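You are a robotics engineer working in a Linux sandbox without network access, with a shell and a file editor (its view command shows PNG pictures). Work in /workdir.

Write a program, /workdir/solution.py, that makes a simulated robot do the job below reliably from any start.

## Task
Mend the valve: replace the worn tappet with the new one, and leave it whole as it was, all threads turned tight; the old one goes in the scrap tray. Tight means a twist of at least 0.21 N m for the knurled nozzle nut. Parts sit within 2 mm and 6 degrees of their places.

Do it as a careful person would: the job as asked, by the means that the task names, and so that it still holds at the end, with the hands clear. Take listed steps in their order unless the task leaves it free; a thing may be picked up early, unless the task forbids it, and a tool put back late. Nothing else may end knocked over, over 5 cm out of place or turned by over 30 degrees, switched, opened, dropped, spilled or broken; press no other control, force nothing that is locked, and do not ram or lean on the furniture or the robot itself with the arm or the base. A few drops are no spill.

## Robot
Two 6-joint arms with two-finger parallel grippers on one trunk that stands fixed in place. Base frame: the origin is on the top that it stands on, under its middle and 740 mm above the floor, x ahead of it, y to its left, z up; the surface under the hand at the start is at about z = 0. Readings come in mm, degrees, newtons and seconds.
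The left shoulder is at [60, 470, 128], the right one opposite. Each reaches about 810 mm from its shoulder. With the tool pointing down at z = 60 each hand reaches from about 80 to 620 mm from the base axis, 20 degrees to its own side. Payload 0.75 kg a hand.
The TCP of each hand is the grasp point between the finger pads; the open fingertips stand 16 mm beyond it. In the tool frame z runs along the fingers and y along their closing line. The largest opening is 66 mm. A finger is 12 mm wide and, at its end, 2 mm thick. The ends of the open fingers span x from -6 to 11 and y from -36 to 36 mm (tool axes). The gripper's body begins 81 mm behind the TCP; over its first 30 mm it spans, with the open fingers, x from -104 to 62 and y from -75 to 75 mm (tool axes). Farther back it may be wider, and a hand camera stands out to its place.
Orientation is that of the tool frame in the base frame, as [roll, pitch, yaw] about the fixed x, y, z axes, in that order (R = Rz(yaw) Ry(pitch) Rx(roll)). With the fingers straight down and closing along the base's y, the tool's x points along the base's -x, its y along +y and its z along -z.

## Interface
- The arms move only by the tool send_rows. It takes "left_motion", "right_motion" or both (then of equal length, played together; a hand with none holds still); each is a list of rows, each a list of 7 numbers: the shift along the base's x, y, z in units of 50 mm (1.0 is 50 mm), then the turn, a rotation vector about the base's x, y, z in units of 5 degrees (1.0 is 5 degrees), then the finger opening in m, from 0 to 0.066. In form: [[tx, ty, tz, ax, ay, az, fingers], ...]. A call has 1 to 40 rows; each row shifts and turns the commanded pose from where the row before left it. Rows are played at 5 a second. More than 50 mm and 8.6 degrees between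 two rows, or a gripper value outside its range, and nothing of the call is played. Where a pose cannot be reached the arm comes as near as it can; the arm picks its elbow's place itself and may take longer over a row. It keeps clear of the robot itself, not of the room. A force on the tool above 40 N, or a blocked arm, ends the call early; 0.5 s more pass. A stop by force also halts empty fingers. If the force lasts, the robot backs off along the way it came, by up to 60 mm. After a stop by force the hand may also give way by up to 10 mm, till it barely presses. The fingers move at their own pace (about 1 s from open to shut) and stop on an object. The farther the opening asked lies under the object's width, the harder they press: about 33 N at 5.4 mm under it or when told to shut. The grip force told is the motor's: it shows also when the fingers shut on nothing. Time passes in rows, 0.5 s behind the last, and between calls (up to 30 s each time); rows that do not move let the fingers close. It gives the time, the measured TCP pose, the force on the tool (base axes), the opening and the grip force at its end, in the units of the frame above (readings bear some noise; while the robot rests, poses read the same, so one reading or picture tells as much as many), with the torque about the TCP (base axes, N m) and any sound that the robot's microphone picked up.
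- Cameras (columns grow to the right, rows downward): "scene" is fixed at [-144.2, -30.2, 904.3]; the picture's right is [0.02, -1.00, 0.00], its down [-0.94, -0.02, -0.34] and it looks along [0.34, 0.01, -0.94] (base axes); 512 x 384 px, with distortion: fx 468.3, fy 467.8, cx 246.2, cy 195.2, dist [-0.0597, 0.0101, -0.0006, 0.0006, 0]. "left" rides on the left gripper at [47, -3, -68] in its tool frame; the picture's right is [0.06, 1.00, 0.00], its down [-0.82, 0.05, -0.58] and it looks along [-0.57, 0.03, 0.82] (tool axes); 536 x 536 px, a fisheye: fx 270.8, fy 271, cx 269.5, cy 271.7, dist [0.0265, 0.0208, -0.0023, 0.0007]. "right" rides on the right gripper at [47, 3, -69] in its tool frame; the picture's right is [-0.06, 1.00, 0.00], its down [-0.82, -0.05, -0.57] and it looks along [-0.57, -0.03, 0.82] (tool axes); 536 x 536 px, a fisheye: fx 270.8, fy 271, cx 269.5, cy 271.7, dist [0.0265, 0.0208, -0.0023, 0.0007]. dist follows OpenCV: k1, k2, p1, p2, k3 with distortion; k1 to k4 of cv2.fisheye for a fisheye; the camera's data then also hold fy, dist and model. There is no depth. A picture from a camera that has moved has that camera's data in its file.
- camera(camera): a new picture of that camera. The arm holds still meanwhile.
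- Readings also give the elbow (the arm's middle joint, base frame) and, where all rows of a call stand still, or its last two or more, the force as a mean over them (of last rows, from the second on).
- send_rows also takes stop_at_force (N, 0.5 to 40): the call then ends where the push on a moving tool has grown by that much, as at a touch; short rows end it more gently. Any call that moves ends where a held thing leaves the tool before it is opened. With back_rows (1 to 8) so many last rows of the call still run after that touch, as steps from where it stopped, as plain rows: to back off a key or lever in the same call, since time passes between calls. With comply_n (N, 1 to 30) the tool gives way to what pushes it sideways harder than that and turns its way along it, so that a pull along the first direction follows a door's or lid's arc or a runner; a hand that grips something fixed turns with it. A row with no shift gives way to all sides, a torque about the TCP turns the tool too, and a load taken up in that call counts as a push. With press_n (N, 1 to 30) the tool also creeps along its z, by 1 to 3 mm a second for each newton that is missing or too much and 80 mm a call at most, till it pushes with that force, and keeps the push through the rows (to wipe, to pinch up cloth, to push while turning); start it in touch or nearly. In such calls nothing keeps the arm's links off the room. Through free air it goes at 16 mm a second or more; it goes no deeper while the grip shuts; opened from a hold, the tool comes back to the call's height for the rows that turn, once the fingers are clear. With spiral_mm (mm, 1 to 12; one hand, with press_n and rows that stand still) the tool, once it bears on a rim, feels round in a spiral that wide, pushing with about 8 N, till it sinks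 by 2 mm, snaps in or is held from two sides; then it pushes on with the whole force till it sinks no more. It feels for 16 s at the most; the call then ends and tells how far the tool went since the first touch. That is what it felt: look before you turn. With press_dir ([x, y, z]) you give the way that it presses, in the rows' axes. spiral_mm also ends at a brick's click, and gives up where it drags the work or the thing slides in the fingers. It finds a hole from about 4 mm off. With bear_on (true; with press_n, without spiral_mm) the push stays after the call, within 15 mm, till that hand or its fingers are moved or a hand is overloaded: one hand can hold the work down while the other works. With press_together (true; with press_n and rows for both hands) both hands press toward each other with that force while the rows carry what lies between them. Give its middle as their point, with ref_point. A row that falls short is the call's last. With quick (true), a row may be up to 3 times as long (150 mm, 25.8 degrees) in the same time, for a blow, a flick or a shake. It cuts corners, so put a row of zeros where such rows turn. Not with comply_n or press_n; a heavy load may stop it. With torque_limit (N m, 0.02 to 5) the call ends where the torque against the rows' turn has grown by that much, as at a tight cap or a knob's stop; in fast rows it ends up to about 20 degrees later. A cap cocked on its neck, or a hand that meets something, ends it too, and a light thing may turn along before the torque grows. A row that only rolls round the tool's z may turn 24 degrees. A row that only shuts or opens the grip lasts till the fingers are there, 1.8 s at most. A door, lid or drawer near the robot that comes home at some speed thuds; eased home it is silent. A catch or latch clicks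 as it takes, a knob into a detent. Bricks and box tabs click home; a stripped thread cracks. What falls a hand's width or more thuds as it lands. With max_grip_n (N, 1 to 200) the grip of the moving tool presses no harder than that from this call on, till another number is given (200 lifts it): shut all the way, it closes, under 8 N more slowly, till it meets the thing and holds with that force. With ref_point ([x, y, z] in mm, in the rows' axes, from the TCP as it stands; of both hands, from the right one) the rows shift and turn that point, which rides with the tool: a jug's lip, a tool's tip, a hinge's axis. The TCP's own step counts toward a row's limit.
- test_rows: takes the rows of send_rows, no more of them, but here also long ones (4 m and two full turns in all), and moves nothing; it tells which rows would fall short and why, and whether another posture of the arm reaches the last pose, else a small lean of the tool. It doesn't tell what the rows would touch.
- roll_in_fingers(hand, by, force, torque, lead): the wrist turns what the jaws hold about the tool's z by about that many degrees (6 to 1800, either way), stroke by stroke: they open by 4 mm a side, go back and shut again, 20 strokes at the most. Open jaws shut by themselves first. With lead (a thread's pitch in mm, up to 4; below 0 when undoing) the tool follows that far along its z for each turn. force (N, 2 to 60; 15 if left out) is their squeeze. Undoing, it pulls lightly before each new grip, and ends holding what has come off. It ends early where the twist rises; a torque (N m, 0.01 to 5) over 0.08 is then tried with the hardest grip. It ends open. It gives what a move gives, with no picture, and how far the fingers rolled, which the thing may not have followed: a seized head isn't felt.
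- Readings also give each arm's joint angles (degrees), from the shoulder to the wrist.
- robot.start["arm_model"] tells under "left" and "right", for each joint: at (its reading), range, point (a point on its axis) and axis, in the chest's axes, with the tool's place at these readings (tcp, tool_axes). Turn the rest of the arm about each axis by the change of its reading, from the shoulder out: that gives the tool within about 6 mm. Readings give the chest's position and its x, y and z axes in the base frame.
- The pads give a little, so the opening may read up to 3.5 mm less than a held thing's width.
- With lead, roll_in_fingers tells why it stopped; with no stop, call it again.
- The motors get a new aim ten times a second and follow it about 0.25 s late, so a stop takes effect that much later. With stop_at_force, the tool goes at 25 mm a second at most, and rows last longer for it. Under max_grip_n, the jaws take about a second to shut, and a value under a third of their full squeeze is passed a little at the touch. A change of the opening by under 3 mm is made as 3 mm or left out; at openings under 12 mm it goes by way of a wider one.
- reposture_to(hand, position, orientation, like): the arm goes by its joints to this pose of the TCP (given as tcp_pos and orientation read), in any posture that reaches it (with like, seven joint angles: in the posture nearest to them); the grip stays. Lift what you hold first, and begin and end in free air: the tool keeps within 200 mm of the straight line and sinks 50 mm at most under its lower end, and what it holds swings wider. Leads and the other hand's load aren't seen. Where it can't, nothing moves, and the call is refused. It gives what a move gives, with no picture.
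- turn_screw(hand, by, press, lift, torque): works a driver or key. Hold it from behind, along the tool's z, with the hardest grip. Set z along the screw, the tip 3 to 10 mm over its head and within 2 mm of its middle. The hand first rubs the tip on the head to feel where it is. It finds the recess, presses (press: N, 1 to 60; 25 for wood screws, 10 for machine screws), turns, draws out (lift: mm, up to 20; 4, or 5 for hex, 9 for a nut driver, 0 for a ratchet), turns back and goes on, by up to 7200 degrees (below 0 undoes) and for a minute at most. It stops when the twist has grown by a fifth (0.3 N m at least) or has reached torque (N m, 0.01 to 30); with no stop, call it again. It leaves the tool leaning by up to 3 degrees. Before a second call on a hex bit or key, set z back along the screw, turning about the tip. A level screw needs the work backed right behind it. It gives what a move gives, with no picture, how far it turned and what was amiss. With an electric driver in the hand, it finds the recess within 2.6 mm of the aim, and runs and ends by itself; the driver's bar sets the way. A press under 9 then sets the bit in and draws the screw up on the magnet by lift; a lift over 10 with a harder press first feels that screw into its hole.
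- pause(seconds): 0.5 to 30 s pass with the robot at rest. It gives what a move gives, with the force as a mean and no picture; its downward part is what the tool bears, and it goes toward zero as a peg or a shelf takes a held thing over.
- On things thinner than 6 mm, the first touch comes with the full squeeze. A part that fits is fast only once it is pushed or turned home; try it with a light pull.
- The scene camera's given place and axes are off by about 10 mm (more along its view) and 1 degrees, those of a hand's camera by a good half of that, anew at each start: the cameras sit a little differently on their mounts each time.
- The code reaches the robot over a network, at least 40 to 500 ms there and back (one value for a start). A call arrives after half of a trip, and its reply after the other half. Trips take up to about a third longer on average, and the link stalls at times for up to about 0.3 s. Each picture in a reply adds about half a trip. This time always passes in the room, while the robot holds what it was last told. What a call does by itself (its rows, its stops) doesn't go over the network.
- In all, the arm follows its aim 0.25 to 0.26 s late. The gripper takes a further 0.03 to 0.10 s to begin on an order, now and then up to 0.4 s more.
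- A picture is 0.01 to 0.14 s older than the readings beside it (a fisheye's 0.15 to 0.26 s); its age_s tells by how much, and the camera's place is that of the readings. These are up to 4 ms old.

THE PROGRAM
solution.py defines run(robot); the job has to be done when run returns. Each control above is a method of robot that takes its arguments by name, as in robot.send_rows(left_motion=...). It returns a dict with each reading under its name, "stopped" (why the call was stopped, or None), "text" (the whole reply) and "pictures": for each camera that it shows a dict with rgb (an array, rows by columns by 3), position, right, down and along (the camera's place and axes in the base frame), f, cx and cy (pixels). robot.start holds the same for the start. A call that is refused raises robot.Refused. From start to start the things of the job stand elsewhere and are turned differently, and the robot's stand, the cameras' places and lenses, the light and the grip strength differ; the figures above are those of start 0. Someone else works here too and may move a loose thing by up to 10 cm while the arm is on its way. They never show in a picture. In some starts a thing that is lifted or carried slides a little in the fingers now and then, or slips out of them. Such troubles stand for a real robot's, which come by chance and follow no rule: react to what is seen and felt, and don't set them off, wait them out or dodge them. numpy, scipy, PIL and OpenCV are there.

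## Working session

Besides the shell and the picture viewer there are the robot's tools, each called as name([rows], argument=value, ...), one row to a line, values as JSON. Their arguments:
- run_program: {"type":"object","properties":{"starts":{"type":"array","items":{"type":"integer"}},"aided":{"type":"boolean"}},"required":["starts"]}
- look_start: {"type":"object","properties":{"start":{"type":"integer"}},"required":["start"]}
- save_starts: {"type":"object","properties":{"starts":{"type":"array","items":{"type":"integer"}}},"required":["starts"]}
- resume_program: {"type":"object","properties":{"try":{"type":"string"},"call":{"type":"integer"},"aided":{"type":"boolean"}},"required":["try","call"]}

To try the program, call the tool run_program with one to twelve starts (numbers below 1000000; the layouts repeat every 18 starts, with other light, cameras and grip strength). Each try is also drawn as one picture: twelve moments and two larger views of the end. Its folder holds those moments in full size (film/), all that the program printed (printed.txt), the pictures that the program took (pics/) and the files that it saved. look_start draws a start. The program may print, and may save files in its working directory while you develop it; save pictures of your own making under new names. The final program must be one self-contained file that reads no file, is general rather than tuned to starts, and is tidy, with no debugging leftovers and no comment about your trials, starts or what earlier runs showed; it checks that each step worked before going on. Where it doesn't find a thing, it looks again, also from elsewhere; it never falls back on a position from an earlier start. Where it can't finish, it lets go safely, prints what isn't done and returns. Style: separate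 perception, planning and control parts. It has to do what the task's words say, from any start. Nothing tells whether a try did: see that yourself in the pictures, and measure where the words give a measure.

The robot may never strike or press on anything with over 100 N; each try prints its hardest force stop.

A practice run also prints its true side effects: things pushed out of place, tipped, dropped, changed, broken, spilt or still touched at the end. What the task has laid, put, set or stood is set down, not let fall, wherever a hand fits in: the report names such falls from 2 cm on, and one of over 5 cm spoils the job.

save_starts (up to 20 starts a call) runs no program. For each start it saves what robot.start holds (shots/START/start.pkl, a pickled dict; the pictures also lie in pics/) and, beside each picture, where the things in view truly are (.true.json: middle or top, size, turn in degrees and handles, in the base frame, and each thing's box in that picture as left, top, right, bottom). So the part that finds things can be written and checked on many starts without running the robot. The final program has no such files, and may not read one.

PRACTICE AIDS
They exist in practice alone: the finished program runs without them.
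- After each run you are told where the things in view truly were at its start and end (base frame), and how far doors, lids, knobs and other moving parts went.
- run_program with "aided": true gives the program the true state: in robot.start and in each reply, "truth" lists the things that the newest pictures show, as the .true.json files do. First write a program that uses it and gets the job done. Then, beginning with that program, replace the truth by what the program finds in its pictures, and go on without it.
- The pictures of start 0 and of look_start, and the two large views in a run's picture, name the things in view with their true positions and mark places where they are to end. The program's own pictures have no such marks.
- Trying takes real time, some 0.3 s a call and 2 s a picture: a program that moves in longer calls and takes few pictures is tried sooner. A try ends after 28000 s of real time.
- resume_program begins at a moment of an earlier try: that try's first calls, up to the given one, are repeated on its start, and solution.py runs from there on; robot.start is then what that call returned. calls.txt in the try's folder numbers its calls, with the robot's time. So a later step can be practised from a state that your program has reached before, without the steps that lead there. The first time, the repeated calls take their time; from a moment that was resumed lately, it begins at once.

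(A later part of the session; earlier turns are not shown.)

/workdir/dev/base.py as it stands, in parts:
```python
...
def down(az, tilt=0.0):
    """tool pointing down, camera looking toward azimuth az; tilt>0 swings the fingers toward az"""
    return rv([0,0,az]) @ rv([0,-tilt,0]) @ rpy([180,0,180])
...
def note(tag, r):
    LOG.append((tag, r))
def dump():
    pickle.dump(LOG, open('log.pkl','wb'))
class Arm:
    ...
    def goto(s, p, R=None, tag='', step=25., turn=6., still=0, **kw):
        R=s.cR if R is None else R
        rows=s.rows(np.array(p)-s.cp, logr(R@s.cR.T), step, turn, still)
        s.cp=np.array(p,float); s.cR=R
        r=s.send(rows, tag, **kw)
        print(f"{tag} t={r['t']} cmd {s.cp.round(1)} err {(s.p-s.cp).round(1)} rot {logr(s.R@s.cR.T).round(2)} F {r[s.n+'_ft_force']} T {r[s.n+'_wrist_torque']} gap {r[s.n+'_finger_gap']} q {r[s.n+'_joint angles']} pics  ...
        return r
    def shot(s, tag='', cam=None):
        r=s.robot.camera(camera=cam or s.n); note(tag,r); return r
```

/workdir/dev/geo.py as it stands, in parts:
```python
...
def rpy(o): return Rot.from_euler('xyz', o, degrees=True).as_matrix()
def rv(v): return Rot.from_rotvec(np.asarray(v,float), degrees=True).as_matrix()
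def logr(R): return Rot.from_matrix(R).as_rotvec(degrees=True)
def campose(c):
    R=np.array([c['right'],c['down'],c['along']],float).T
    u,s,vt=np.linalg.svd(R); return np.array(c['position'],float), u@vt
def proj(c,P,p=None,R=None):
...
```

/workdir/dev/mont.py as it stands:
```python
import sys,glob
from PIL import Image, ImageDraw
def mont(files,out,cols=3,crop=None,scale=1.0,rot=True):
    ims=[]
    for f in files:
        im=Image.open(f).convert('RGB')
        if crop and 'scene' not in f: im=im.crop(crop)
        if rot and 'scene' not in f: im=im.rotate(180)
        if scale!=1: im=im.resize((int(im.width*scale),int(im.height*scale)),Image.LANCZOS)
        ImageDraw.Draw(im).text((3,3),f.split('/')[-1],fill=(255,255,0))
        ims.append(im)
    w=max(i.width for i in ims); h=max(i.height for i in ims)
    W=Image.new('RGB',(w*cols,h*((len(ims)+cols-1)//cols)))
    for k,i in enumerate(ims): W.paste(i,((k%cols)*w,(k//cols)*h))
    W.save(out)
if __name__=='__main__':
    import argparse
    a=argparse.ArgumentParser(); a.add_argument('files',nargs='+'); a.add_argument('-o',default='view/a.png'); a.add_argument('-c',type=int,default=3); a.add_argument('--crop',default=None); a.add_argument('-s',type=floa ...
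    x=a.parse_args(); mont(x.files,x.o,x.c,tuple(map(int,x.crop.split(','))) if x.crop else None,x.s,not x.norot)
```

```bash
cd /workdir; cat > dev/t1.py <<'EOF'
import sys; sys.path.insert(0,'dev')
from geo import *
import pickle
from PIL import Image
tiles=[]
for i in range(18):
    s=pickle.load(open(f'shots/{i}/start.pkl','rb'))
    for h in ['left','right']:
        c=s['pictures'][h]; p,R=campose(c); Rt=rpy(s[h+'_orientation']); pt=np.array(s[h+'_tcp_pos'])
        print(i,h[0],((p-pt)@Rt).round(1),logr(Rt.T@R).round(1),c['f'],c['fy'],c['cx'],c['cy'],c['dist'],c['rgb'].shape)
EOF
python3 dev/t1.py; python3 dev/mont.py shots/{0,1,2,3,4,5,6,7,8,9,10,11}/pics/000_left.png -c 4 -s 0.75
```

```text
0 l [ 46.6  -2.3 -68.1] [-28.2 -26.5  83.6] 270.8 271.0 269.5 271.7 [ 0.0265  0.0208 -0.0023  0.0007] (536, 536, 3)
0 r [ 47.9   3.1 -68.8] [-27.  -28.5  90.2] 270.8 271.0 269.5 271.7 [ 0.0265  0.0208 -0.0023  0.0007] (536, 536, 3)
1 l [ 47.2  -2.5 -68.4] [-28.1 -26.4  83.6] 270.8 271.0 269.5 271.7 [ 0.0265  0.0208 -0.0023  0.0007] (536, 536, 3)
1 r [ 46.9   1.7 -68.8] [-27.  -28.5  90.3] 270.8 271.0 269.5 271.7 [ 0.0265  0.0208 -0.0023  0.0007] (536, 536, 3)
2 l [ 46.7  -3.6 -68.5] [-28.1 -26.4  83.6] 270.8 271.0 269.5 271.7 [ 0.0265  0.0208 -0.0023  0.0007] (536, 536, 3)
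2 r [ 46.7   4.1 -68.8] [-27.  -28.5  90.2] 270.8 271.0 269.5 271.7 [ 0.0265  0.0208 -0.0023  0.0007] (536, 536, 3)
3 l [ 46.7  -2.3 -68.2] [-28.1 -26.4  83.6] 270.8 271.0 269.5 271.7 [ 0.0265  0.0208 -0.0023  0.0007] (536, 536, 3)
3 r [ 47.6   3.  -68.6] [-26.9 -28.4  90.1] 270.8 271.0 269.5 271.7 [ 0.0265  0.0208 -0.0023  0.0007] (536, 536, 3)
4 l [ 46.6  -2.1 -68.6] [-28.  -26.6  83.7] 270.8 271.0 269.5 271.7 [ 0.0265  0.0208 -0.0023  0.0007] (536, 536, 3)
4 r [ 47.7   2.4 -68.8] [-26.7 -28.6  90.3] 270.8 271.0 269.5 271.7 [ 0.0265  0.0208 -0.0023  0.0007] (536, 536, 3)
5 l [ 47.3  -2.4 -68.1] [-28.1 -26.6  83.6] 270.8 271.0 269.5 271.7 [ 0.0265  0.0208 -0.0023  0.0007] (536, 536, 3)
5 r [ 47.4   1.8 -68.8] [-26.8 -28.7  90.2] 270.8 271.0 269.5 271.7 [ 0.0265  0.0208 -0.0023  0.0007] (536, 536, 3)
6 l [ 47.5  -3.1 -68.3] [-27.9 -26.5  83.6] 270.8 271.0 269.5 271.7 [ 0.0265  0.0208 -0.0023  0.0007] (536, 536, 3)
6 r [ 46.1   2.7 -68.8] [-26.7 -28.6  90.2] 270.8 271.0 269.5 271.7 [ 0.0265  0.0208 -0.0023  0.0007] (536, 536, 3)
7 l [ 47.2  -3.3 -68.3] [-28.1 -26.5  83.6] 270.8 271.0 269.5 271.7 [ 0.0265  0.0208 -0.0023  0.0007] (536, 536, 3)
7 r [ 46.    3.5 -69. ] [-26.9 -28.5  90.1] 270.8 271.0 269.5 271.7 [ 0.0265  0.0208 -0.0023  0.0007] (536, 536, 3)
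8 l [ 46.7  -3.  -68.4] [-28.1 -26.4  83.6] 270.8 271.0 269.5 271.7 [ 0.0265  0.0208 -0.0023  0.0007] (536, 536, 3)
8 r [ 47.3   3.5 -68.9] [-26.9 -28.5  90.2] 270.8 271.0 269.5 271.7 [ 0.0265  0.0208 -0.0023  0.0007] (536, 536, 3)
9 l [ 47.9  -2.6 -68.3] [-28.  -26.4  83.8] 270.8 271.0 269.5 271.7 [ 0.0265  0.0208 -0.0023  0.0007] (536, 536, 3)
9 r [ 46.7   2.  -68.8] [-26.9 -28.6  90.4] 270.8 271.0 269.5 271.7 [ 0.0265  0.0208 -0.0023  0.0007] (536, 536, 3)
10 l [ 46.8  -3.6 -68.4] [-28.1 -26.5  83.6] 270.8 271.0 269.5 271.7 [ 0.0265  0.0208 -0.0023  0.0007] (536, 536, 3)
10 r [ 46.1   3.7 -68.9] [-26.9 -28.5  90.2] 270.8 271.0 269.5 271.7 [ 0.0265  0.0208 -0.0023  0.0007] (536, 536, 3)
11 l [ 47.5  -2.2 -68. ] [-28.1 -26.4  83.6] 270.8 271.0 269.5 271.7 [ 0.0265  0.0208 -0.0023  0.0007] (536, 536, 3)
11 r [ 47.5   1.8 -68.8] [-26.9 -28.4  90.2] 270.8 271.0 269.5 271.7 [ 0.0265  0.0208 -0.0023  0.0007] (536, 536, 3)
12 l [ 46.3  -2.9 -68.4] [-28.1 -26.5  83.6] 270.8 271.0 269.5 271.7 [ 0.0265  0.0208 -0.0023  0.0007] (536, 536, 3)
12 r [ 47.4   3.4 -68.8] [-27.  -28.6  90.2] 270.8 271.0 269.5 271.7 [ 0.0265  0.0208 -0.0023  0.0007] (536, 536, 3)
13 l [ 47.   -2.4 -68.5] [-28.1 -26.4  83.6] 270.8 271.0 269.5 271.7 [ 0.0265  0.0208 -0.0023  0.0007] (536, 536, 3)
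13 r [ 48.    2.6 -68.9] [-26.9 -28.4  90.2] 270.8 271.0 269.5 271.7 [ 0.0265  0.0208 -0.0023  0.0007] (536, 536, 3)
14 l [ 47.4  -3.3 -68.4] [-28.  -26.4  83.7] 270.8 271.0 269.5 271.7 [ 0.0265  0.0208 -0.0023  0.0007] (536, 536, 3)
14 r [ 46.4   3.2 -68.4] [-26.9 -28.5  90.2] 270.8 271.0 269.5 271.7 [ 0.0265  0.0208 -0.0023  0.0007] (536, 536, 3)
15 l [ 46.5  -2.2 -68.5] [-28.1 -26.3  83.6] 270.8 271.0 269.5 271.7 [ 0.0265  0.0208 -0.0023  0.0007] (536, 536, 3)
15 r [ 48.    2.8 -69.1] [-26.9 -28.5  90.1] 270.8 271.0 269.5 271.7 [ 0.0265  0.0208 -0.0023  0.0007] (536, 536, 3)
16 l [ 47.7  -2.8 -68.2] [-28.  -26.5  83.6] 270.8 271.0 269.5 271.7 [ 0.0265  0.0208 -0.0023  0.0007] (536, 536, 3)
16 r [ 46.5   1.8 -69. ] [-26.8 -28.5  90.1] 270.8 271.0 269.5 271.7 [ 0.0265  0.0208 -0.0023  0.0007] (536, 536, 3)
17 l [ 47.   -3.7 -68.5] [-28.2 -26.4  83.7] 270.8 271.0 269.5 271.7 [ 0.0265  0.0208 -0.0023  0.0007] (536, 536, 3)
17 r [ 46.3   3.4 -68.9] [-26.9 -28.6  90.2] 270.8 271.0 269.5 271.7 [ 0.0265  0.0208 -0.0023  0.0007] (536, 536, 3)
```

View /workdir/view/a.png

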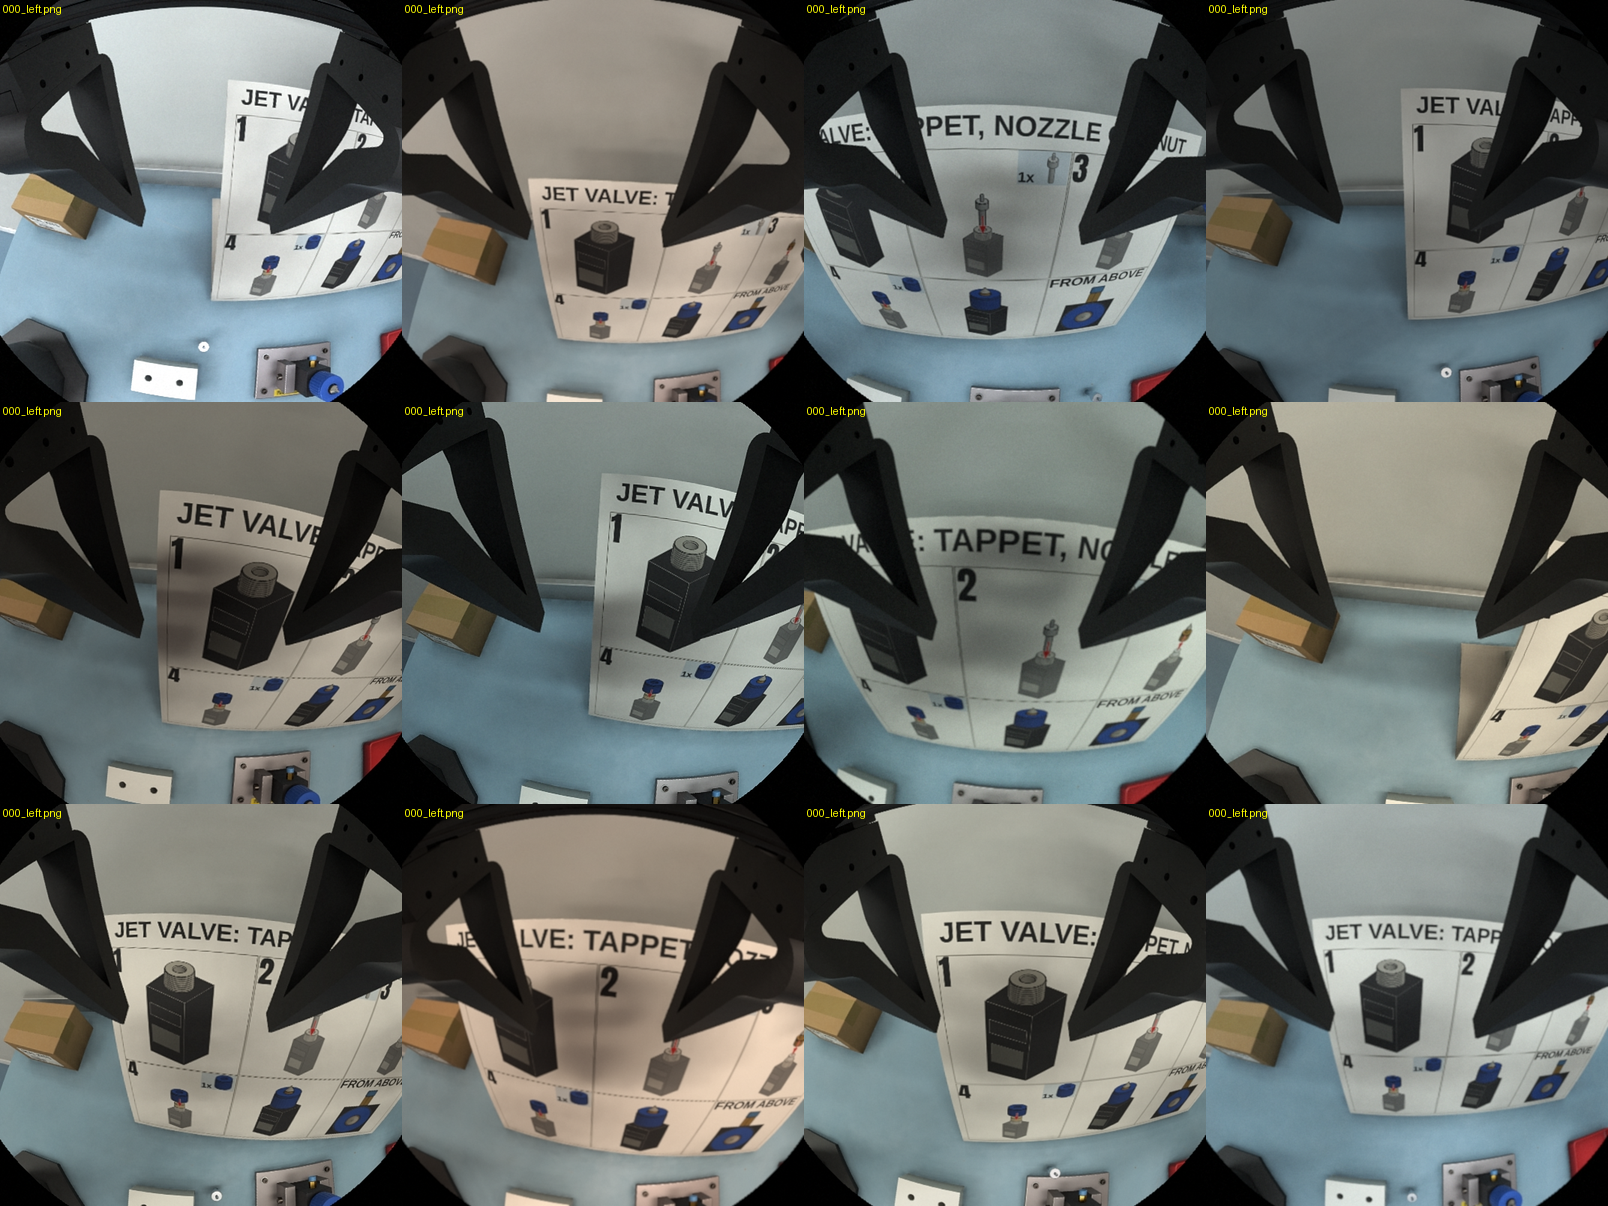

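```bash
cd /workdir; cat > dev/e2.py <<'EOF'
def run(robot):
    L=Arm(robot,'left'); Rr=Arm(robot,'right')
    note('start',robot.start)
    L.goto([200,230,290],tag='up')
    L.goto([-120,250,200],down(-150),tag='back')
    Rr.goto([200,-230,290],tag='up')
    Rr.goto([-120,-200,200],down(150),tag='back')
    for A in (L,Rr):
        for g in (0.066,0.05,0.033,0.015,0.0,0.066):
            A.gap=g; A.goto(A.cp,tag='gap',still=5); A.shot('finger')
    L.goto([150,230,200],down(-79),tag='fw')
    for az in (-79,-40,0,-40,-79,-120,-79):
        L.goto([135,40,150],down(az),tag='yaw',still=2); L.shot('valve')
    L.goto([150,230,200],down(-79),tag='fw')
    L.goto([150,300,200],down(-79),tag='fw')
    Rr.goto([150,-230,200],down(80),tag='fw')
    for az in (80,40,0,40,80,120,80):
        Rr.goto([135,40,150],down(az),tag='yaw',still=2); Rr.shot('valve')
    dump()
EOF
cat dev/base.py dev/e2.py > solution.py
```

```text
(no output)
```

run_program(starts=[0,3,10], aided=true)

```text
start 0: the program ran to its end; ended at 98 s after 60 calls; force stops 0; side effects: none; picture: runs/004_start0/film.png
truly, at the start (base frame, mm): new tappet middle [193.0, 190.0, 24.0], turned 178.0 degrees; brass nozzle cap middle [145.0, 40.0, 109.0], turned -90.0 degrees; knurled nozzle nut middle [145.0, 40.0, 98.0], turned -90.0 degrees; scrap tray top [135.0, -210.0, 4.0], turned -90.0 degrees; leaflet middle [368.0, -22.0, 133.0], turned -87.0 degrees; tappet block middle [135.0, 240.0, 17.0], turned -90.0 degrees; scrap tray middle [135.0, -210.0, 11.0], turned -90.0 degrees; seal kit carton middle [395.0, 500.0, 43.0], turned -94.0 degrees
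truly, at the end (base frame, mm): new tappet middle [193.0, 190.0, 24.0], turned 178.0 degrees; brass nozzle cap middle [145.0, 40.0, 109.0], turned -90.0 degrees; knurled nozzle nut middle [145.0, 40.0, 98.0], turned -90.0 degrees; scrap tray top [135.0, -210.0, 4.0], turned -90.0 degrees; tappet block middle [135.0, 240.0, 17.0], turned -90.0 degrees; leaflet middle [368.0, -22.0, 133.0], turned -87.0 degrees; scrap tray middle [135.0, -210.0, 11.0], turned -90.0 degrees; seal kit carton middle [395.0, 500.0, 43.0], turned -94.0 degrees
]
yaw t=60.9 cmd [135.  40. 150.] err [-0.2  0.7 -1.1] rot [ 0.08 -0.06  0.1 ] F [0.2, -2.2, -0.2] T [0.0, -0.07, 0.0] gap 66.0 q [80.1, 16.1, 0.0, 83.7, -0.1, 80.3, 40.2] pics []
yaw t=63.8 cmd [135.  40. 150.] err [-0.9  0.7 -1. ] rot [0.12 0.43 0.1 ] F [0.0, 2.6, -1.0] T [-0.12, -0.11, 0.0] gap 66.0 q [80.0, 16.1, 0.0, 83.7, 0.5, 80.4, 0.9] pics []
yaw t=66.6 cmd [135.  40. 150.] err [-0.4  2.6 -0.2] rot [0.55 0.95 0.1 ] F [-1.5, 6.0, -1.6] T [-0.08, -0.02, 0.0] gap 66.0 q [79.7, 16.2, 0.0, 83.4, 0.8, 81.2, -40.4] pics []
yaw t=69.5 cmd [135.  40. 150.] err [ 0.1  2.1 -0.4] rot [ 0.57  0.72 -0.2 ] F [0.0, 2.0, 0.3] T [0.11, 0.05, 0.03] gap 66.0 q [79.8, 16.2, 0.0, 83.4, 0.6, 81.1, 0.5] pics []
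fw t=72.2 cmd [150. 230. 200.] err [ 0.2 -1.8  1. ] rot [ 0.16  0.74 -0.3 ] F [0.9, -5.5, 1.0] T [-0.09, -0.1, 0.0] gap 66.0 q [69.1, -18.6, 0.0, 114.4, 0.6, 84.5, -10.3] pics []
fw t=73.5 cmd [150. 300. 200.] err [ 0.4 -2.1  3.3] rot [-0.33  0.65 -0.2 ] F [1.3, -3.8, 1.7] T [-0.1, -0.16, 0.05] gap 66.0 q [61.5, -31.3, 0.0, 123.7, 0.7, 87.7, -17.8] pics []
fw t=76.7 cmd [ 150. -230.  200.] err [-3.7 -4.6  5.2] rot [-0.11  1.14  0.3 ] F [-0.7, -3.6, -1.8] T [-0.12, 0.1, -0.01] gap 66.0 q [69.0, -19.9, 0.0, 114.8, 1.0, 85.7, -11.5] pics []
yaw t=80.0 cmd [135.  40. 150.] err [-1.  -5.2  2.2] rot [-0.14  0.94  0.1 ] F [-1.5, -10.2, -2.6] T [0.19, 0.05, -0.02] gap 66.0 q [81.3, 32.5, 0.0, 57.0, 0.9, 90.9, 1.1] pics []
yaw t=82.9 cmd [135.  40. 150.] err [-0.9 -2.8  2. ] rot [0.24 0.33 0.1 ] F [0.5, 4.4, 2.5] T [-0.1, 0.09, 0.02] gap 66.0 q [81.6, 32.6, 0.0, 56.7, 0.3, 90.5, 41.4] pics []
yaw t=85.8 cmd [135.  40. 150.] err [-0.7 -3.   1.6] rot [ 0.  -0.5  0.1] F [0.4, -1.6, -0.2] T [0.04, -0.04, 0.04] gap 66.0 q [81.8, 32.7, 0.0, 56.8, -0.4, 90.5, 81.6] pics []
yaw t=88.6 cmd [135.  40. 150.] err [-2.8 -2.8  1.5] rot [ 0.17  0.27 -0.  ] F [-1.1, -4.2, -1.2] T [0.08, -0.06, 0.0] gap 66.0 q [81.8, 32.7, 0.0, 56.8, 0.3, 90.4, 41.7] pics []
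yaw t=91.5 cmd [135.  40. 150.] err [-2.8 -3.9  1.3] rot [-0.27  0.76 -0.2 ] F [-2.0, -10.4, -3.4] T [0.14, -0.11, -0.02] gap 66.0 q [81.6, 32.8, 0.0, 56.6, 0.7, 91.0, 1.7] pics []
yaw t=94.4 cmd [135.  40. 150.] err [-3.3 -3.8  1.7] rot [-1.19  1.28 -0.31] F [-1.9, -10.3, -2.4] T [0.17, -0.01, -0.02] gap 66.0 q [81.5, 33.7, 0.0, 54.9, 1.1, 92.8, -38.1] pics []
yaw t=97.3 cmd [135.  40. 150.] err [-1.3 -2.6 -4.2] rot [-0.83  1.06 -0.01] F [-0.4, 1.7, -0.8] T [0.08, 0.05, 0.01] gap 66.0 q [81.4, 33.8, 0.0, 56.0, 0.9, 91.2, 1.3] pics []

start 3: the program ran to its end; ended at 93 s after 60 calls; force stops 0; side effects: none; picture: runs/004_start3/film.png
truly, at the start (base frame, mm): new tappet middle [191.0, 129.0, 24.0], turned 151.0 degrees; brass nozzle cap middle [145.0, 40.0, 109.0], turned -90.0 degrees; knurled nozzle nut middle [145.0, 40.0, 98.0], turned -90.0 degrees; scrap tray top [135.0, -210.0, 4.0], turned -90.0 degrees; leaflet middle [366.0, -30.0, 133.0], turned -90.0 degrees; tappet block middle [135.0, 240.0, 17.0], turned -90.0 degrees; scrap tray middle [135.0, -210.0, 11.0], turned -90.0 degrees; seal kit carton middle [395.0, 500.0, 43.0], turned -94.0 degrees
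truly, at the end (base frame, mm): new tappet middle [191.0, 129.0, 24.0], turned 151.0 degrees; brass nozzle cap middle [145.0, 40.0, 109.0], turned -90.0 degrees; knurled nozzle nut middle [145.0, 40.0, 98.0], turned -90.0 degrees; scrap tray top [135.0, -210.0, 4.0], turned -90.0 degrees; tappet block middle [135.0, 240.0, 17.0], turned -90.0 degrees; leaflet middle [366.0, -30.0, 133.0], turned -90.0 degrees; scrap tray middle [135.0, -210.0, 11.0], turned -90.0 degrees; seal kit carton middle [395.0, 500.0, 43.0], turned -94.0 degrees
]
yaw t=58.2 cmd [135.  40. 150.] err [-0.8  2.   0.2] rot [0.06 0.08 0.5 ] F [-0.2, 0.8, 0.9] T [0.13, 0.09, -0.03] gap 66.1 q [80.1, 15.8, 0.0, 83.9, 0.1, 80.4, 40.6] pics []
yaw t=60.9 cmd [135.  40. 150.] err [-1.4  2.3 -0.2] rot [0.38 0.68 0.1 ] F [-1.8, 6.7, -1.9] T [-0.14, -0.06, 0.02] gap 66.1 q [80.0, 16.0, 0.0, 83.7, 0.6, 80.8, 0.9] pics []
yaw t=63.6 cmd [135.  40. 150.] err [-1.6  2.6  0.3] rot [0.86 0.89 0.  ] F [-1.1, 5.0, -1.6] T [0.06, -0.08, 0.0] gap 66.1 q [79.9, 16.3, 0.0, 83.2, 0.7, 81.6, -40.2] pics []
yaw t=66.4 cmd [135.  40. 150.] err [-1.1  0.5 -0.3] rot [ 0.26  0.76 -0.1 ] F [0.9, -2.1, 0.3] T [0.08, -0.06, 0.0] gap 66.1 q [79.9, 16.3, 0.0, 83.3, 0.7, 80.9, 0.7] pics []
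fw t=68.9 cmd [150. 230. 200.] err [-1.  -2.3  1.8] rot [-0.15  0.79  0.  ] F [1.1, -4.9, -0.5] T [-0.19, -0.03, 0.01] gap 66.1 q [69.2, -18.7, 0.0, 114.3, 0.8, 84.5, -9.9] pics []
fw t=70.2 cmd [150. 300. 200.] err [-0.2 -2.7  4.1] rot [-0.35  0.75 -0.  ] F [1.4, -3.8, 0.8] T [-0.17, -0.09, 0.01] gap 66.1 q [61.7, -31.3, 0.0, 123.5, 0.8, 87.8, -17.3] pics []
fw t=73.2 cmd [ 150. -230.  200.] err [-3.2 -4.6  3.5] rot [-0.01  1.12  0.6 ] F [-1.4, -3.6, -1.8] T [-0.12, 0.07, 0.04] gap 65.7 q [68.9, -19.9, 0.0, 115.2, 1.0, 85.3, -11.8] pics []
yaw t=76.5 cmd [135.  40. 150.] err [-0.3 -4.1  1.9] rot [-0.04  0.92  0.2 ] F [-1.4, -10.2, -3.0] T [0.22, -0.01, 0.0] gap 65.7 q [81.2, 32.7, 0.0, 56.7, 0.9, 90.8, 1.0] pics []
yaw t=79.2 cmd [135.  40. 150.] err [-0.4 -2.7 -0.4] rot [0.17 0.27 0.1 ] F [1.1, 4.6, 3.4] T [-0.21, -0.04, 0.01] gap 65.7 q [81.5, 32.8, 0.0, 56.9, 0.3, 90.2, 41.3] pics []
yaw t=81.9 cmd [135.  40. 150.] err [-0.8 -3.1  1.3] rot [-0.2 -0.4  0.5] F [-1.9, -9.3, -3.7] T [0.21, -0.08, 0.0] gap 65.7 q [81.9, 32.8, 0.0, 56.6, -0.4, 90.7, 81.3] pics []
yaw t=84.7 cmd [135.  40. 150.] err [-3.  -1.9  0.3] rot [ 0.15  0.13 -0.1 ] F [-0.5, -5.7, -1.5] T [0.2, -0.08, -0.03] gap 65.7 q [81.8, 32.9, 0.0, 56.7, 0.2, 90.4, 41.9] pics []
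yaw t=87.4 cmd [135.  40. 150.] err [-2.4 -3.1  1.4] rot [-0.19  0.64 -0.  ] F [-1.0, -10.0, -2.5] T [0.2, -0.12, -0.02] gap 65.7 q [81.6, 33.0, 0.0, 56.3, 0.6, 91.1, 1.5] pics []
yaw t=90.1 cmd [135.  40. 150.] err [-2.  -3.   2.3] rot [-0.7   1.21 -0.1 ] F [-2.9, -9.9, -2.7] T [0.2, -0.08, 0.01] gap 65.7 q [81.4, 33.5, 0.0, 55.3, 1.1, 92.1, -38.5] pics []
yaw t=92.8 cmd [135.  40. 150.] err [-1.8 -2.7 -2.8] rot [-0.62  1.12  0.49] F [0.7, 2.9, -0.6] T [0.02, -0.04, 0.01] gap 65.7 q [81.4, 33.5, 0.0, 56.2, 1.0, 91.1, 0.8] pics []

start 10: the program ran to its end; ended at 92 s after 60 calls; force stops 0; side effects: none; picture: runs/004_start10/film.png
truly, at the start (base frame, mm): new tappet middle [198.0, 72.0, 24.0], turned 40.0 degrees; brass nozzle cap middle [145.0, 40.0, 109.0], turned -90.0 degrees; knurled nozzle nut middle [145.0, 40.0, 98.0], turned -90.0 degrees; scrap tray top [135.0, -210.0, 4.0], turned -90.0 degrees; leaflet middle [347.0, 4.0, 133.0], turned -85.0 degrees; tappet block middle [135.0, 240.0, 17.0], turned -90.0 degrees; scrap tray middle [135.0, -210.0, 11.0], turned -90.0 degrees; seal kit carton middle [395.0, 500.0, 43.0], turned -94.0 degrees
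truly, at the end (base frame, mm): new tappet middle [198.0, 72.0, 24.0], turned 40.0 degrees; brass nozzle cap middle [145.0, 40.0, 109.0], turned -90.0 degrees; knurled nozzle nut middle [145.0, 40.0, 98.0], turned -90.0 degrees; scrap tray top [135.0, -210.0, 4.0], turned -90.0 degrees; tappet block middle [135.0, 240.0, 17.0], turned -90.0 degrees; leaflet middle [347.0, 4.0, 133.0], turned -85.0 degrees; scrap tray middle [135.0, -210.0, 11.0], turned -90.0 degrees; seal kit carton middle [395.0, 500.0, 43.0], turned -94.0 degrees
57.3 cmd [135.  40. 150.] err [-1.1  1.4 -0.8] rot [0.27 0.17 0.2 ] F [-0.2, 1.6, -0.8] T [-0.07, 0.03, 0.02] gap 65.9 q [80.1, 16.1, 0.0, 83.7, 0.1, 80.6, 40.3] pics []
yaw t=60.0 cmd [135.  40. 150.] err [-1.3  1.6 -0.6] rot [ 0.16  0.74 -0.1 ] F [-0.6, -0.5, 0.8] T [0.17, 0.03, -0.02] gap 65.9 q [79.9, 16.1, 0.0, 83.6, 0.7, 80.7, 0.7] pics []
yaw t=62.6 cmd [135.  40. 150.] err [-1.7  2.2  0. ] rot [ 0.92  1.2  -0.1 ] F [-1.4, 6.5, -1.4] T [-0.09, -0.09, 0.0] gap 65.9 q [79.8, 16.5, 0.0, 82.9, 1.0, 81.8, -40.5] pics []
yaw t=65.3 cmd [135.  40. 150.] err [-1.   0.  -0.6] rot [ 0.3   1.08 -0.5 ] F [0.2, -3.6, 2.0] T [0.14, 0.08, -0.02] gap 65.9 q [79.8, 16.5, 0.0, 83.0, 1.0, 81.1, 0.1] pics []
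fw t=67.8 cmd [150. 230. 200.] err [ 0.5 -2.   1.9] rot [-0.19  0.98 -0.4 ] F [1.8, -5.5, 2.0] T [-0.18, -0.05, -0.02] gap 65.9 q [68.7, -18.6, 0.0, 114.4, 1.0, 84.5, -10.7] pics []
fw t=69.0 cmd [150. 300. 200.] err [ 0.5 -0.5  3.8] rot [-0.46  0.83 -0.2 ] F [0.8, -4.6, 2.1] T [-0.14, -0.03, 0.04] gap 65.9 q [61.1, -31.6, 0.0, 123.8, 0.9, 87.9, -18.2] pics []
fw t=72.1 cmd [ 150. -230.  200.] err [-3.2 -6.5  0.9] rot [-0.49  1.3   0.49] F [-0.3, -3.4, -3.1] T [-0.18, 0.03, 0.01] gap 65.9 q [68.8, -19.9, 0.0, 115.6, 1.0, 85.3, -11.8] pics []
yaw t=75.3 cmd [135.  40. 150.] err [-1.7 -5.1 -2.3] rot [-0.42  1.09  0.19] F [-1.7, -11.4, -3.2] T [0.22, -0.06, 0.02] gap 65.9 q [81.4, 32.7, 0.0, 57.5, 1.0, 90.5, 1.2] pics []
yaw t=78.0 cmd [135.  40. 150.] err [ 0.  -3.7 -0.5] rot [-0.25  0.45  0.1 ] F [0.3, 2.1, 1.1] T [-0.18, 0.09, -0.01] gap 65.9 q [81.4, 32.9, 0.0, 56.8, 0.5, 90.6, 41.3] pics []
yaw t=80.7 cmd [135.  40. 150.] err [-0.3 -3.3 -0.5] rot [-0.2 -0.4  0.1] F [-0.3, -2.9, -1.1] T [0.17, 0.06, 0.01] gap 65.9 q [81.7, 32.9, 0.0, 56.8, -0.4, 90.5, 81.6] pics []
yaw t=83.3 cmd [135.  40. 150.] err [-2.3 -3.1 -0.7] rot [-0.12  0.29 -0.  ] F [0.2, -1.2, 0.3] T [0.06, 0.03, 0.01] gap 65.9 q [81.7, 32.9, 0.0, 56.8, 0.3, 90.5, 41.7] pics []
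yaw t=86.0 cmd [135.  40. 150.] err [-1.6 -2.9 -0.3] rot [-0.65  0.93 -0.21] F [-0.6, -10.8, -3.0] T [0.23, 0.0, 0.02] gap 65.9 q [81.4, 33.5, 0.0, 55.7, 0.8, 91.6, 1.6] pics []
yaw t=88.7 cmd [135.  40. 150.] err [-2.2 -4.  -1.1] rot [-1.33  1.31 -0.11] F [-1.9, -10.4, -3.4] T [0.21, 0.04, -0.04] gap 65.9 q [81.4, 33.8, 0.0, 55.3, 1.1, 92.4, -38.5] pics []
yaw t=91.4 cmd [135.  40. 150.] err [-1.8 -2.3 -5.5] rot [-0.81  1.16  0.19] F [0.8, 4.9, 1.6] T [-0.16, 0.04, 0.0] gap 65.9 q [81.4, 33.8, 0.0, 56.1, 1.1, 91.1, 1.1] pics []
```

```bash
cd /workdir; ls runs/004_start0/pics/*.png | tr '\n' ' ' | sed 's#runs/004_start0/pics/##g'; python3 - <<'EOF'
import pickle,numpy as np,cv2
L=pickle.load(open('runs/004_start0/log.pkl','rb'))
ims=[list(r['pictures'].values())[0]['rgb'] for t,r in L if t=='finger']
g=lambda im:((im/255.)**0.5*255).astype(np.uint8)[::-1,::-1,::-1]
W=np.vstack([np.hstack([g(i) for i in ims[0:3]]),np.hstack([g(i) for i in (ims[3],ims[4],ims[6])])])
cv2.imwrite('view/a.png',W)
print([(r['left_finger_gap'],r['right_finger_gap']) for t,r in L if t=='gap'])
EOF
```

```text
000_left.png 000_right.png 000_scene.png 008_left.png 010_left.png 013_left.png 015_left.png 017_left.png 020_left.png 023_right.png 025_right.png 027_right.png 030_right.png 032_right.png 035_right.png 039_left.png 041_left.png 044_left.png 046_left.png 049_left.png 051_left.png 054_left.png 060_right.png 063_right.png 065_right.png 068_right.png 070_right.png 073_right.png 075_right.png [(66.0, 66.0), (50.0, 66.0), (33.0, 66.0), (15.0, 66.0), (0.0, 66.0), (66.0, 66.0), (66.0, 66.0), (66.0, 50.0), (66.0, 33.0), (66.0, 15.0), (66.0, 0.0), (66.0, 66.0)]
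```

View /workdir/view/a.png

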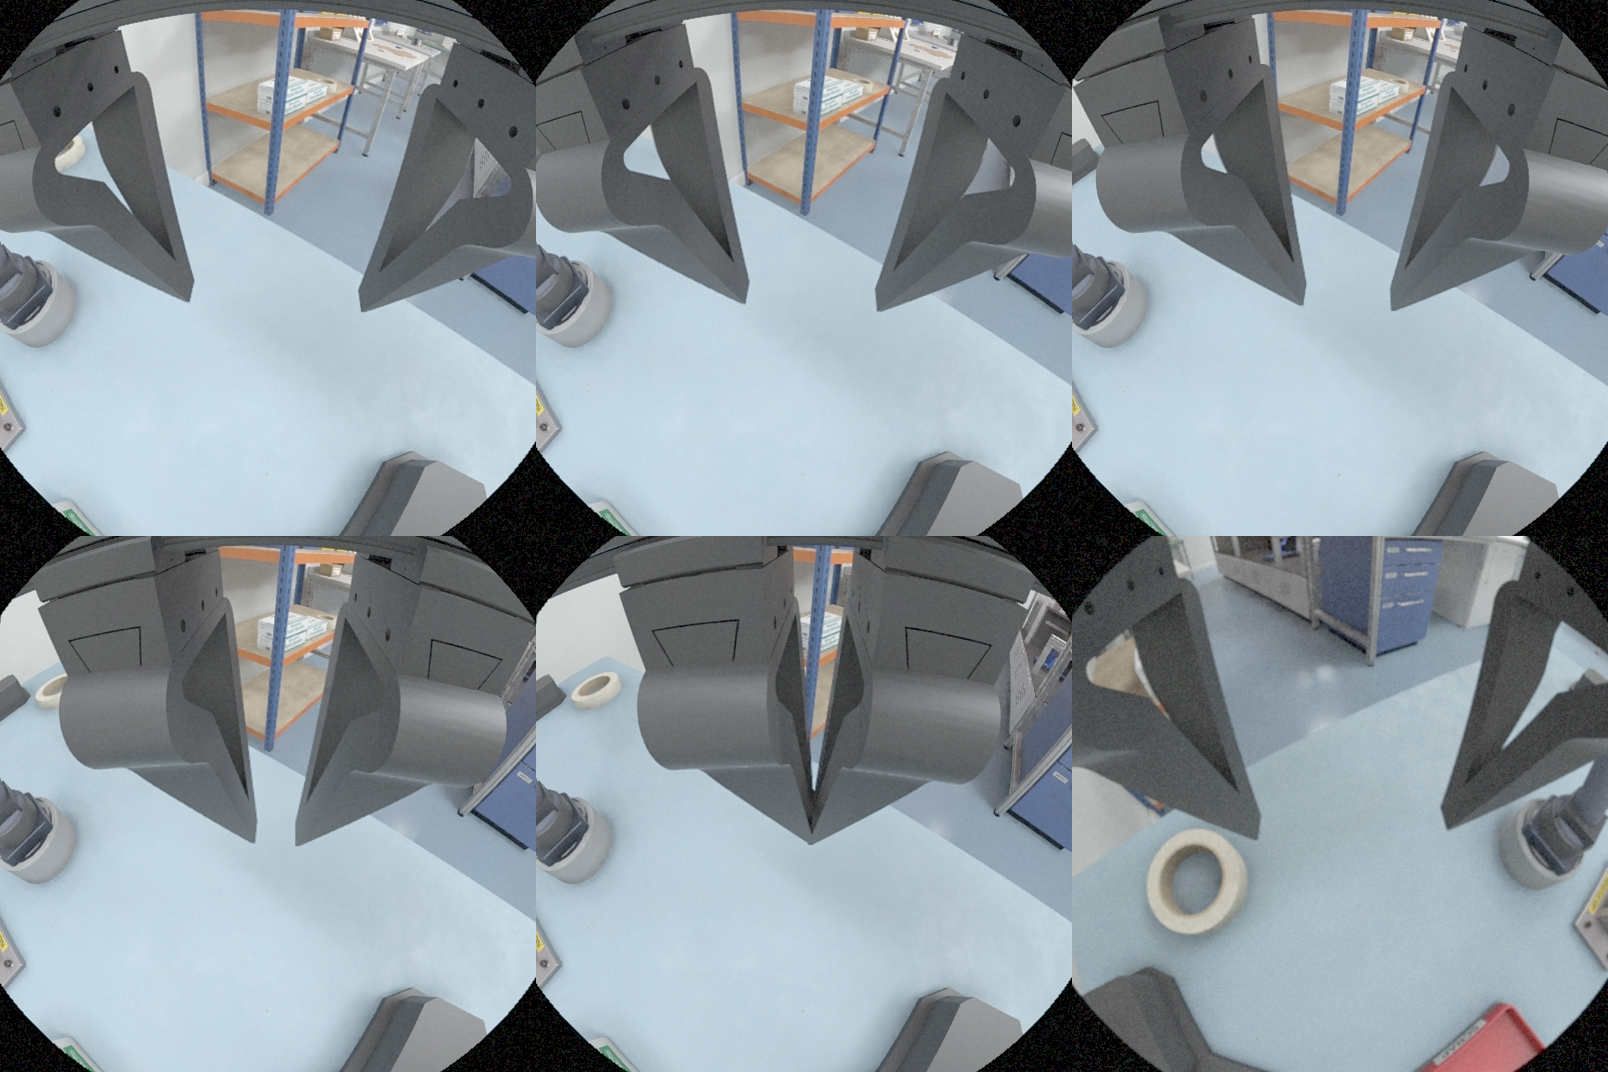

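```bash
cd /workdir; cat > dev/edge.py <<'EOF'
import numpy as np, cv2
def sample(img,uv):
    sh=uv.shape[:-1]
    m=uv.reshape(-1,1,2).astype(np.float32)
    from scipy.ndimage import map_coordinates
    return map_coordinates(img,[uv[...,1],uv[...,0]],order=1,mode='nearest')
def find_edges(img,uv,n,reach,floor):
    """offset along n of the best falling edge (img high at -n side)"""
    s=np.arange(-reach-2,reach+2.01,0.5)
    t=np.stack([-n[:,1],n[:,0]],-1)
    prof=sum(sample(img,uv[:,None]+s[None,:,None]*n[:,None]+k*t[:,None]) for k in(-1,0,1))/3
    g=prof[:,:-4]-prof[:,4:]; s=s[2:-2]
    w=np.exp(-0.5*(s/reach)**2)*(np.abs(s)<=reach)
    i=np.clip(np.argmax(g*w,1),2,len(s)-3); k=np.arange(len(i))
    for _ in range(2):
        i=np.clip(i+(g[k,i+1]>g[k,i])*1-(g[k,i-1]>np.maximum(g[k,i],g[k,i+1]))*1,2,len(s)-3)
    a,b,c=g[k,i-2],g[k,i],g[k,i+2]
    off=s[i]+np.clip(0.5*(a-c)/np.minimum(a-2*b+c,-1e-9),-1,1)
    return off,b,(b>floor)&(b>=a)&(b>=c)
EOF
cat > dev/fing0.py <<'EOF'
import sys; sys.path.insert(0,'dev')
from geo import *
import pickle
from scipy.optimize import least_squares
s=pickle.load(open('shots/0/start.pkl','rb')); c=s['pictures']['left']
p,R=campose(c); Rt=rpy(s['left_orientation']); pt=np.array(s['left_tcp_pos']); p=(p-pt)@Rt; R=Rt.T@R
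print(R.round(4))
o={'B':[(66,190,301),(33,1304-1072,305),(15,254,843-536)],'A':[(66,194,280),(33,1306-1072,284),(15,257,821-536)],
'C':[(66,152,85),(33,1271-1072,75),(15,232,605-536)],'D':[(33,1155-1072,231),(15,125,768-536),(0,700-536,768-536)],'h':[(66,56,111),(33,1203-1072,96),(15,184,626-536)],'F':[(66,121,30),(33,1251-1072,18),(15,219,549-536)]}
for k,v in o.items():
    f=lambda x:np.concatenate([proj(c,x+[0,g/2,0],p,R)-[535-X,535-Y] for g,X,Y in v])
    r=least_squares(f,np.zeros(3)); print(k,r.x.round(1),np.abs(r.fun).max().round(2))
EOF
python3 dev/fing0.py
```

```text
[[ 5.980e-02 -8.161e-01 -5.748e-01]
 [ 9.982e-01  4.840e-02  3.520e-02]
 [-9.000e-04 -5.759e-01  8.175e-01]]
B [ 1.3 -2.8 25.1] 0.86
A [-7.  -3.1 22.9] 0.97
C [-36.2   5.3 -45.5] 4.57
D [ 20.1  15.4 -37.6] 0.72
h [  6.3   5.  -55. ] 0.57
F [-25.8   5.5 -63.7] 1.85
```

```bash
cd /workdir; cat > dev/fing1.py <<'EOF'
import sys; sys.path.insert(0,'dev')
from geo import *; from edge import *
import pickle
from scipy.optimize import least_squares
from scipy.sparse import lil_matrix
cams={}
for i in range(18):
    s=pickle.load(open(f'shots/{i}/start.pkl','rb'))
    for h in ['left','right']:
        c=s['pictures'][h]; p,R=campose(c); Rt=rpy(s[h+'_orientation']); pt=np.array(s[h+'_tcp_pos'])
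        cams[i,h]=dict(c=c,p=(p-pt)@Rt,R=Rt.T@R,ims=[(66.,c['rgb'])])
for h in ['left','right']:
    pm=np.mean([v['p'] for k,v in cams.items() if k[1]==h],0); print(h,pm)
    for k,v in cams.items():
        if k[1]==h: v['p']=pm
for i in (0,3,10):
    L=pickle.load(open(f'runs/004_start{i}/log.pkl','rb'))
    f=[r for t,r in L if t=='finger']
    for j,r in enumerate(f):
        h='left' if j<6 else 'right'; g=[66,50,33,15,0,66][j%6]
        if g>0: cams[i,h]['ims'].append((g,r['pictures'][h]['rgb']))
    for r in [r for t,r in L if t=='valve'][::3]:
        h=list(r['pictures'])[0]; cams[i,h]['ims'].append((66,r['pictures'][h]['rgb']))
keys=list(cams)
# vertices: A far tip, B near tip, C far edge up, B2 outer tip, D outer edge, E,F root
V0=np.array([[-1.2,0,15.5],[7.5,0,15.5],[-20,2,-50],[7.5,1.5,15.5],[22,18,-36],[-18,5,-62],[-18,5,-74]],float)
segs=[(0,1,4,.2,.8),(2,0,16,.08,.97),(3,4,12,.05,.7),(6,5,4,0,1)]
def pts(V,g):
    P=[];T=[];S=[];K=[]
    for side in (1,-1):
        for si,(a,b,n,t0,t1) in enumerate(segs):
            t=np.linspace(t0,t1,n)[:,None]; Q=V[a]+t*(V[b]-V[a])+[0,g/2,0]; d=(V[b]-V[a])/np.linalg.norm(V[b]-V[a])
            P.append(Q*[1,side,1]); T.append(np.tile(d*[1,side,1],(n,1))); S+=[side]*n; K+=[si]*n
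    return np.vstack(P),np.vstack(T),np.array(S),np.array(K)
def geom(v,V,e,g):
    P,T,S,K=pts(V,g); p=v['p']+e[:3]; R=rv(e[3:6])@v['R']
    uv=proj(v['c'],P,p,R); d=proj(v['c'],P+.1*T,p,R)-uv; d/=np.linalg.norm(d,axis=1)[:,None]
    return uv,np.stack([-d[:,1],d[:,0]],-1)*S[:,None]*-1,K
for v in cams.values(): v['g']=[(g,cv2.GaussianBlur(im.astype(np.float32).mean(2),(0,0),.6)) for g,im in v['ims']]
E={k:np.zeros(7) for k in keys}
def meas(k,V,reach):
    out=[]
    for g,im in cams[k]['g']:
        uv,n,K=geom(cams[k],V,E[k],g)
        off,st,ok=find_edges(im,uv,n,reach,10)
        ok&=(uv.min(1)>6)&(uv.max(1)<529)&(sample(im,uv+(off+3)[:,None]*n)<75)
        out.append((g,uv+off[:,None]*n,n,ok))
    return out
def resid(k,V,e,M):
    r=[]
    for g,q,n,ok in M:
        uv,_,K=geom(cams[k],V,e,g); r.append((((uv-q)*n).sum(1)+e[6])[ok]/.3/np.sqrt(len(M)))
    return np.concatenate(r)
sig=np.array([4,4,4,.5,.5,.5,.3])
def soft(r): return np.sign(r)*np.sqrt(4*np.log1p(r*r/4))
V=V0.copy()
# coarse: grid on translation
for k in keys:
    best=None; g,im=cams[k]['g'][0]
    for dx in np.arange(-10,10.1,1.5):
      for dy in np.arange(-8,8.1,1.5):
        for dz in np.arange(-10,10.1,2):
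            e=np.array([dx,dy,dz,0,0,0,0]); uv,n,K=geom(cams[k],V,e,g); m=K<3
            sc=np.clip(sample(im,uv-3*n)-sample(im,uv+3*n),0,50)[m].sum()
            if best is None or sc>best[0]: best=sc,e
    E[k]=best[1]
for it,reach in enumerate((8,6,4,3,2,2)):
    M={k:meas(k,V,reach) for k in keys}
    def f(x):
        Vx=x[:V.size].reshape(V.shape); r=[(Vx-V0).ravel()/10,[(Vx[0,2]-Vx[1,2])/.3,Vx[0,1]/.3,Vx[1,1]/.3,(Vx[3,0]-Vx[1,0])/.1,(Vx[3,2]-Vx[1,2])/.1]]
        for i,k in enumerate(keys):
            e=x[V.size+7*i:][:7]; r+=[soft(resid(k,Vx,e,M[k])),e/sig]
        return np.concatenate(r)
    x=np.concatenate([V.ravel()]+[E[k] for k in keys])
    S=lil_matrix((len(f(x)),len(x)),dtype=int); S[:,:V.size]=1; o=V.size+5
    for i,k in enumerate(keys):
        n=len(resid(k,V,E[k],M[k]))+7; S[o:o+n,V.size+7*i:V.size+7*i+7]=1; o+=n
    from scipy.optimize._numdiff import approx_derivative
    for _ in range(4):
        J=approx_derivative(f,x,method='2-point',sparsity=S).toarray(); x=x-np.linalg.lstsq(J,f(x),rcond=None)[0]
    V=x[:V.size].reshape(V.shape)
    for i,k in enumerate(keys): E[k]=x[V.size+7*i:][:7]
    print(reach,(f(x)**2).mean())
print(V.round(2))
for k in keys: print(k,E[k].round(2),np.median(np.abs(resid(k,V,E[k],M[k]))*.3*np.sqrt(len(M[k]))).round(2),M[k][0][3].sum())
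A=np.array(list(E.values())); print(A.mean(0).round(2),A.std(0).round(2))
pickle.dump((V,E),open('dev/fing.pkl','wb'))
tiles=[]
for k,j in (((0,'left'),1),((0,'left'),4),((3,'right'),3),((10,'right'),1)):
    g,im=cams[k]['ims'][j]; uv,n,K=geom(cams[k],V,E[k],g); im=cv2.resize(im,None,fx=2,fy=2,interpolation=cv2.INTER_CUBIC)[...,::-1].copy()
    for u in uv: cv2.circle(im,tuple(np.round(u*2+.5).astype(int)),1,(0,0,255),-1)
    tiles.append(im[400:,150:-150][::-1,::-1])
cv2.imwrite('view/a.png',np.vstack([np.hstack(tiles[:2]),np.hstack(tiles[2:])]))
EOF
time python3 dev/fing1.py
```

```text
left [ 47.02990614  -2.81330963 -68.35667234]
right [ 47.01976276   2.80432305 -68.83877233]
8 6.368500988961598
6 5.069361550557082
4 3.4894593122808915
3 3.0811203771939764
2 2.3000469247430426
2 3.5244385541818466
[[ -1.42   0.72  17.61]
 [ 10.2   -1.38  18.04]
 [-27.03  -0.34 -95.22]
 [ 10.23  -5.22  18.05]
 [ 37.7   10.5  -70.06]
 [-14.29   9.57 -70.12]
 [-14.29   6.35 -70.15]]
(0, 'left') [-6.98 -5.22 -1.35  0.23  0.15  0.05 -0.04] 3.17 5
(0, 'right') [ 6.09  5.09 -5.73  0.5   0.32  0.2   0.09] 2.52 3
(1, 'left') [ 6.12  4.98  2.58  0.23 -0.6   0.01  0.03] 0.12 6
(1, 'right') [-3.24  4.24  1.27 -1.13 -0.49  0.16 -0.18] 0.16 6
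(2, 'left') [-8.21 -6.92  3.97  0.31  0.49  0.17 -0.04] 0.72 7
(2, 'right') [ 5.28 -2.08 -2.58  0.42  0.14 -0.27  0.04] 0.39 6
(3, 'left') [-8.53  5.62  1.57  0.58  0.53 -0.89 -0.1 ] 1.01 3
(3, 'right') [-4.64 -7.6  -4.99 -0.97 -0.51 -0.51  0.2 ] 1.25 7
(4, 'left') [-11.97   0.91  -7.38  -0.75  -1.37   0.06  -0.17] 0.68 15
(4, 'right') [ 9.42 -7.66  5.8   0.05  0.    0.24 -0.02] 0.09 4
(5, 'left') [-10.82  -3.59   3.57   0.2   -0.06   0.08  -0.03] 2.84 4
(5, 'right') [14.5   0.15  5.11  0.31  0.49 -0.45  0.12] 0.26 7
(6, 'left') [13.56  1.24 -2.14  0.86  0.34 -0.63  0.06] 0.48 5
(6, 'right') [-6.43 10.91  2.54 -0.42  1.1   0.05 -0.11] 0.55 8
(7, 'left') [ 9.7   4.68  5.35  0.28 -0.39 -0.14  0.02] 0.31 2
(7, 'right') [13.69 -2.5   0.94  0.37  0.88  0.14 -0.03] 0.38 6
(8, 'left') [-1.44  9.21  2.65 -0.09 -0.14  0.2  -0.13] 0.44 9
(8, 'right') [-5.91 -6.14  7.9   0.12  0.07  0.05 -0.04] 2.7 4
(9, 'left') [-8.11  6.81 -5.64 -0.45 -0.21 -0.17 -0.04] 1.71 5
(9, 'right') [-5.74  8.16 -7.26 -0.5  -0.   -0.08 -0.01] 11.47 6
(10, 'left') [-6.07 -9.48  6.58 -1.02 -0.07 -0.03  0.02] 1.28 10
(10, 'right') [-1.37 -9.31 -5.41 -0.57  0.96 -0.04  0.3 ] 2.64 4
(11, 'left') [-5.51  7.55  0.68 -0.33 -0.21 -0.11 -0.03] 1.92 2
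(11, 'right') [ 0.  0.  0. -0. -0.  0.  0.] nan 0
(12, 'left') [-2.54  0.49 -4.05 -0.33 -0.35  0.12 -0.03] 1.8 6
(12, 'right') [-7.19  3.7  -1.19 -0.64 -0.06 -0.07  0.  ] 2.18 5
(13, 'left') [ 6.76  0.19  5.21 -0.33  0.54  0.12 -0.07] 0.38 6
(13, 'right') [11.59  1.86  6.57 -0.37  0.43  0.12 -0.06] 0.21 6
(14, 'left') [-5.03 -3.52 -1.42 -0.13 -0.49  0.02  0.06] 0.34 9
(14, 'right') [ 7.64  8.62 -1.23 -0.1   0.11 -0.14  0.04] 0.19 3
(15, 'left') [-7.48  4.39  0.57  0.68 -0.05 -1.1   0.17] 0.57 8
(15, 'right') [-1.83 -0.33 -0.65 -0.   -0.03  0.02  0.  ] 0.21 1
(16, 'left') [11.65 -6.38  3.27 -1.14  0.14  0.12  0.02] 0.64 8
(16, 'right') [ 9.52 -1.48  1.38 -0.67 -0.02  0.21 -0.07] 0.31 7
(17, 'left') [-0.97  6.72 -0.62 -0.16  0.09  0.11  0.38] 1.35 7
(17, 'right') [-8.93 -6.57 -3.67  0.18 -1.38  0.21 -0.03] 0.35 9
[-0.09  0.47  0.34 -0.13  0.01 -0.06  0.01] [7.96 5.71 4.09 0.51 0.52 0.3  0.11]
numpy/_core/fromnumeric.py:3860: RuntimeWarning: Mean of empty slice.
  return _methods._mean(a, axis=axis, dtype=dtype,
numpy/_core/_methods.py:144: RuntimeWarning: invalid value encountered in scalar divide
  ret = ret.dtype.type(ret / rcount)

real	0m29.466s
user	0m31.874s
sys	0m0.243s
```

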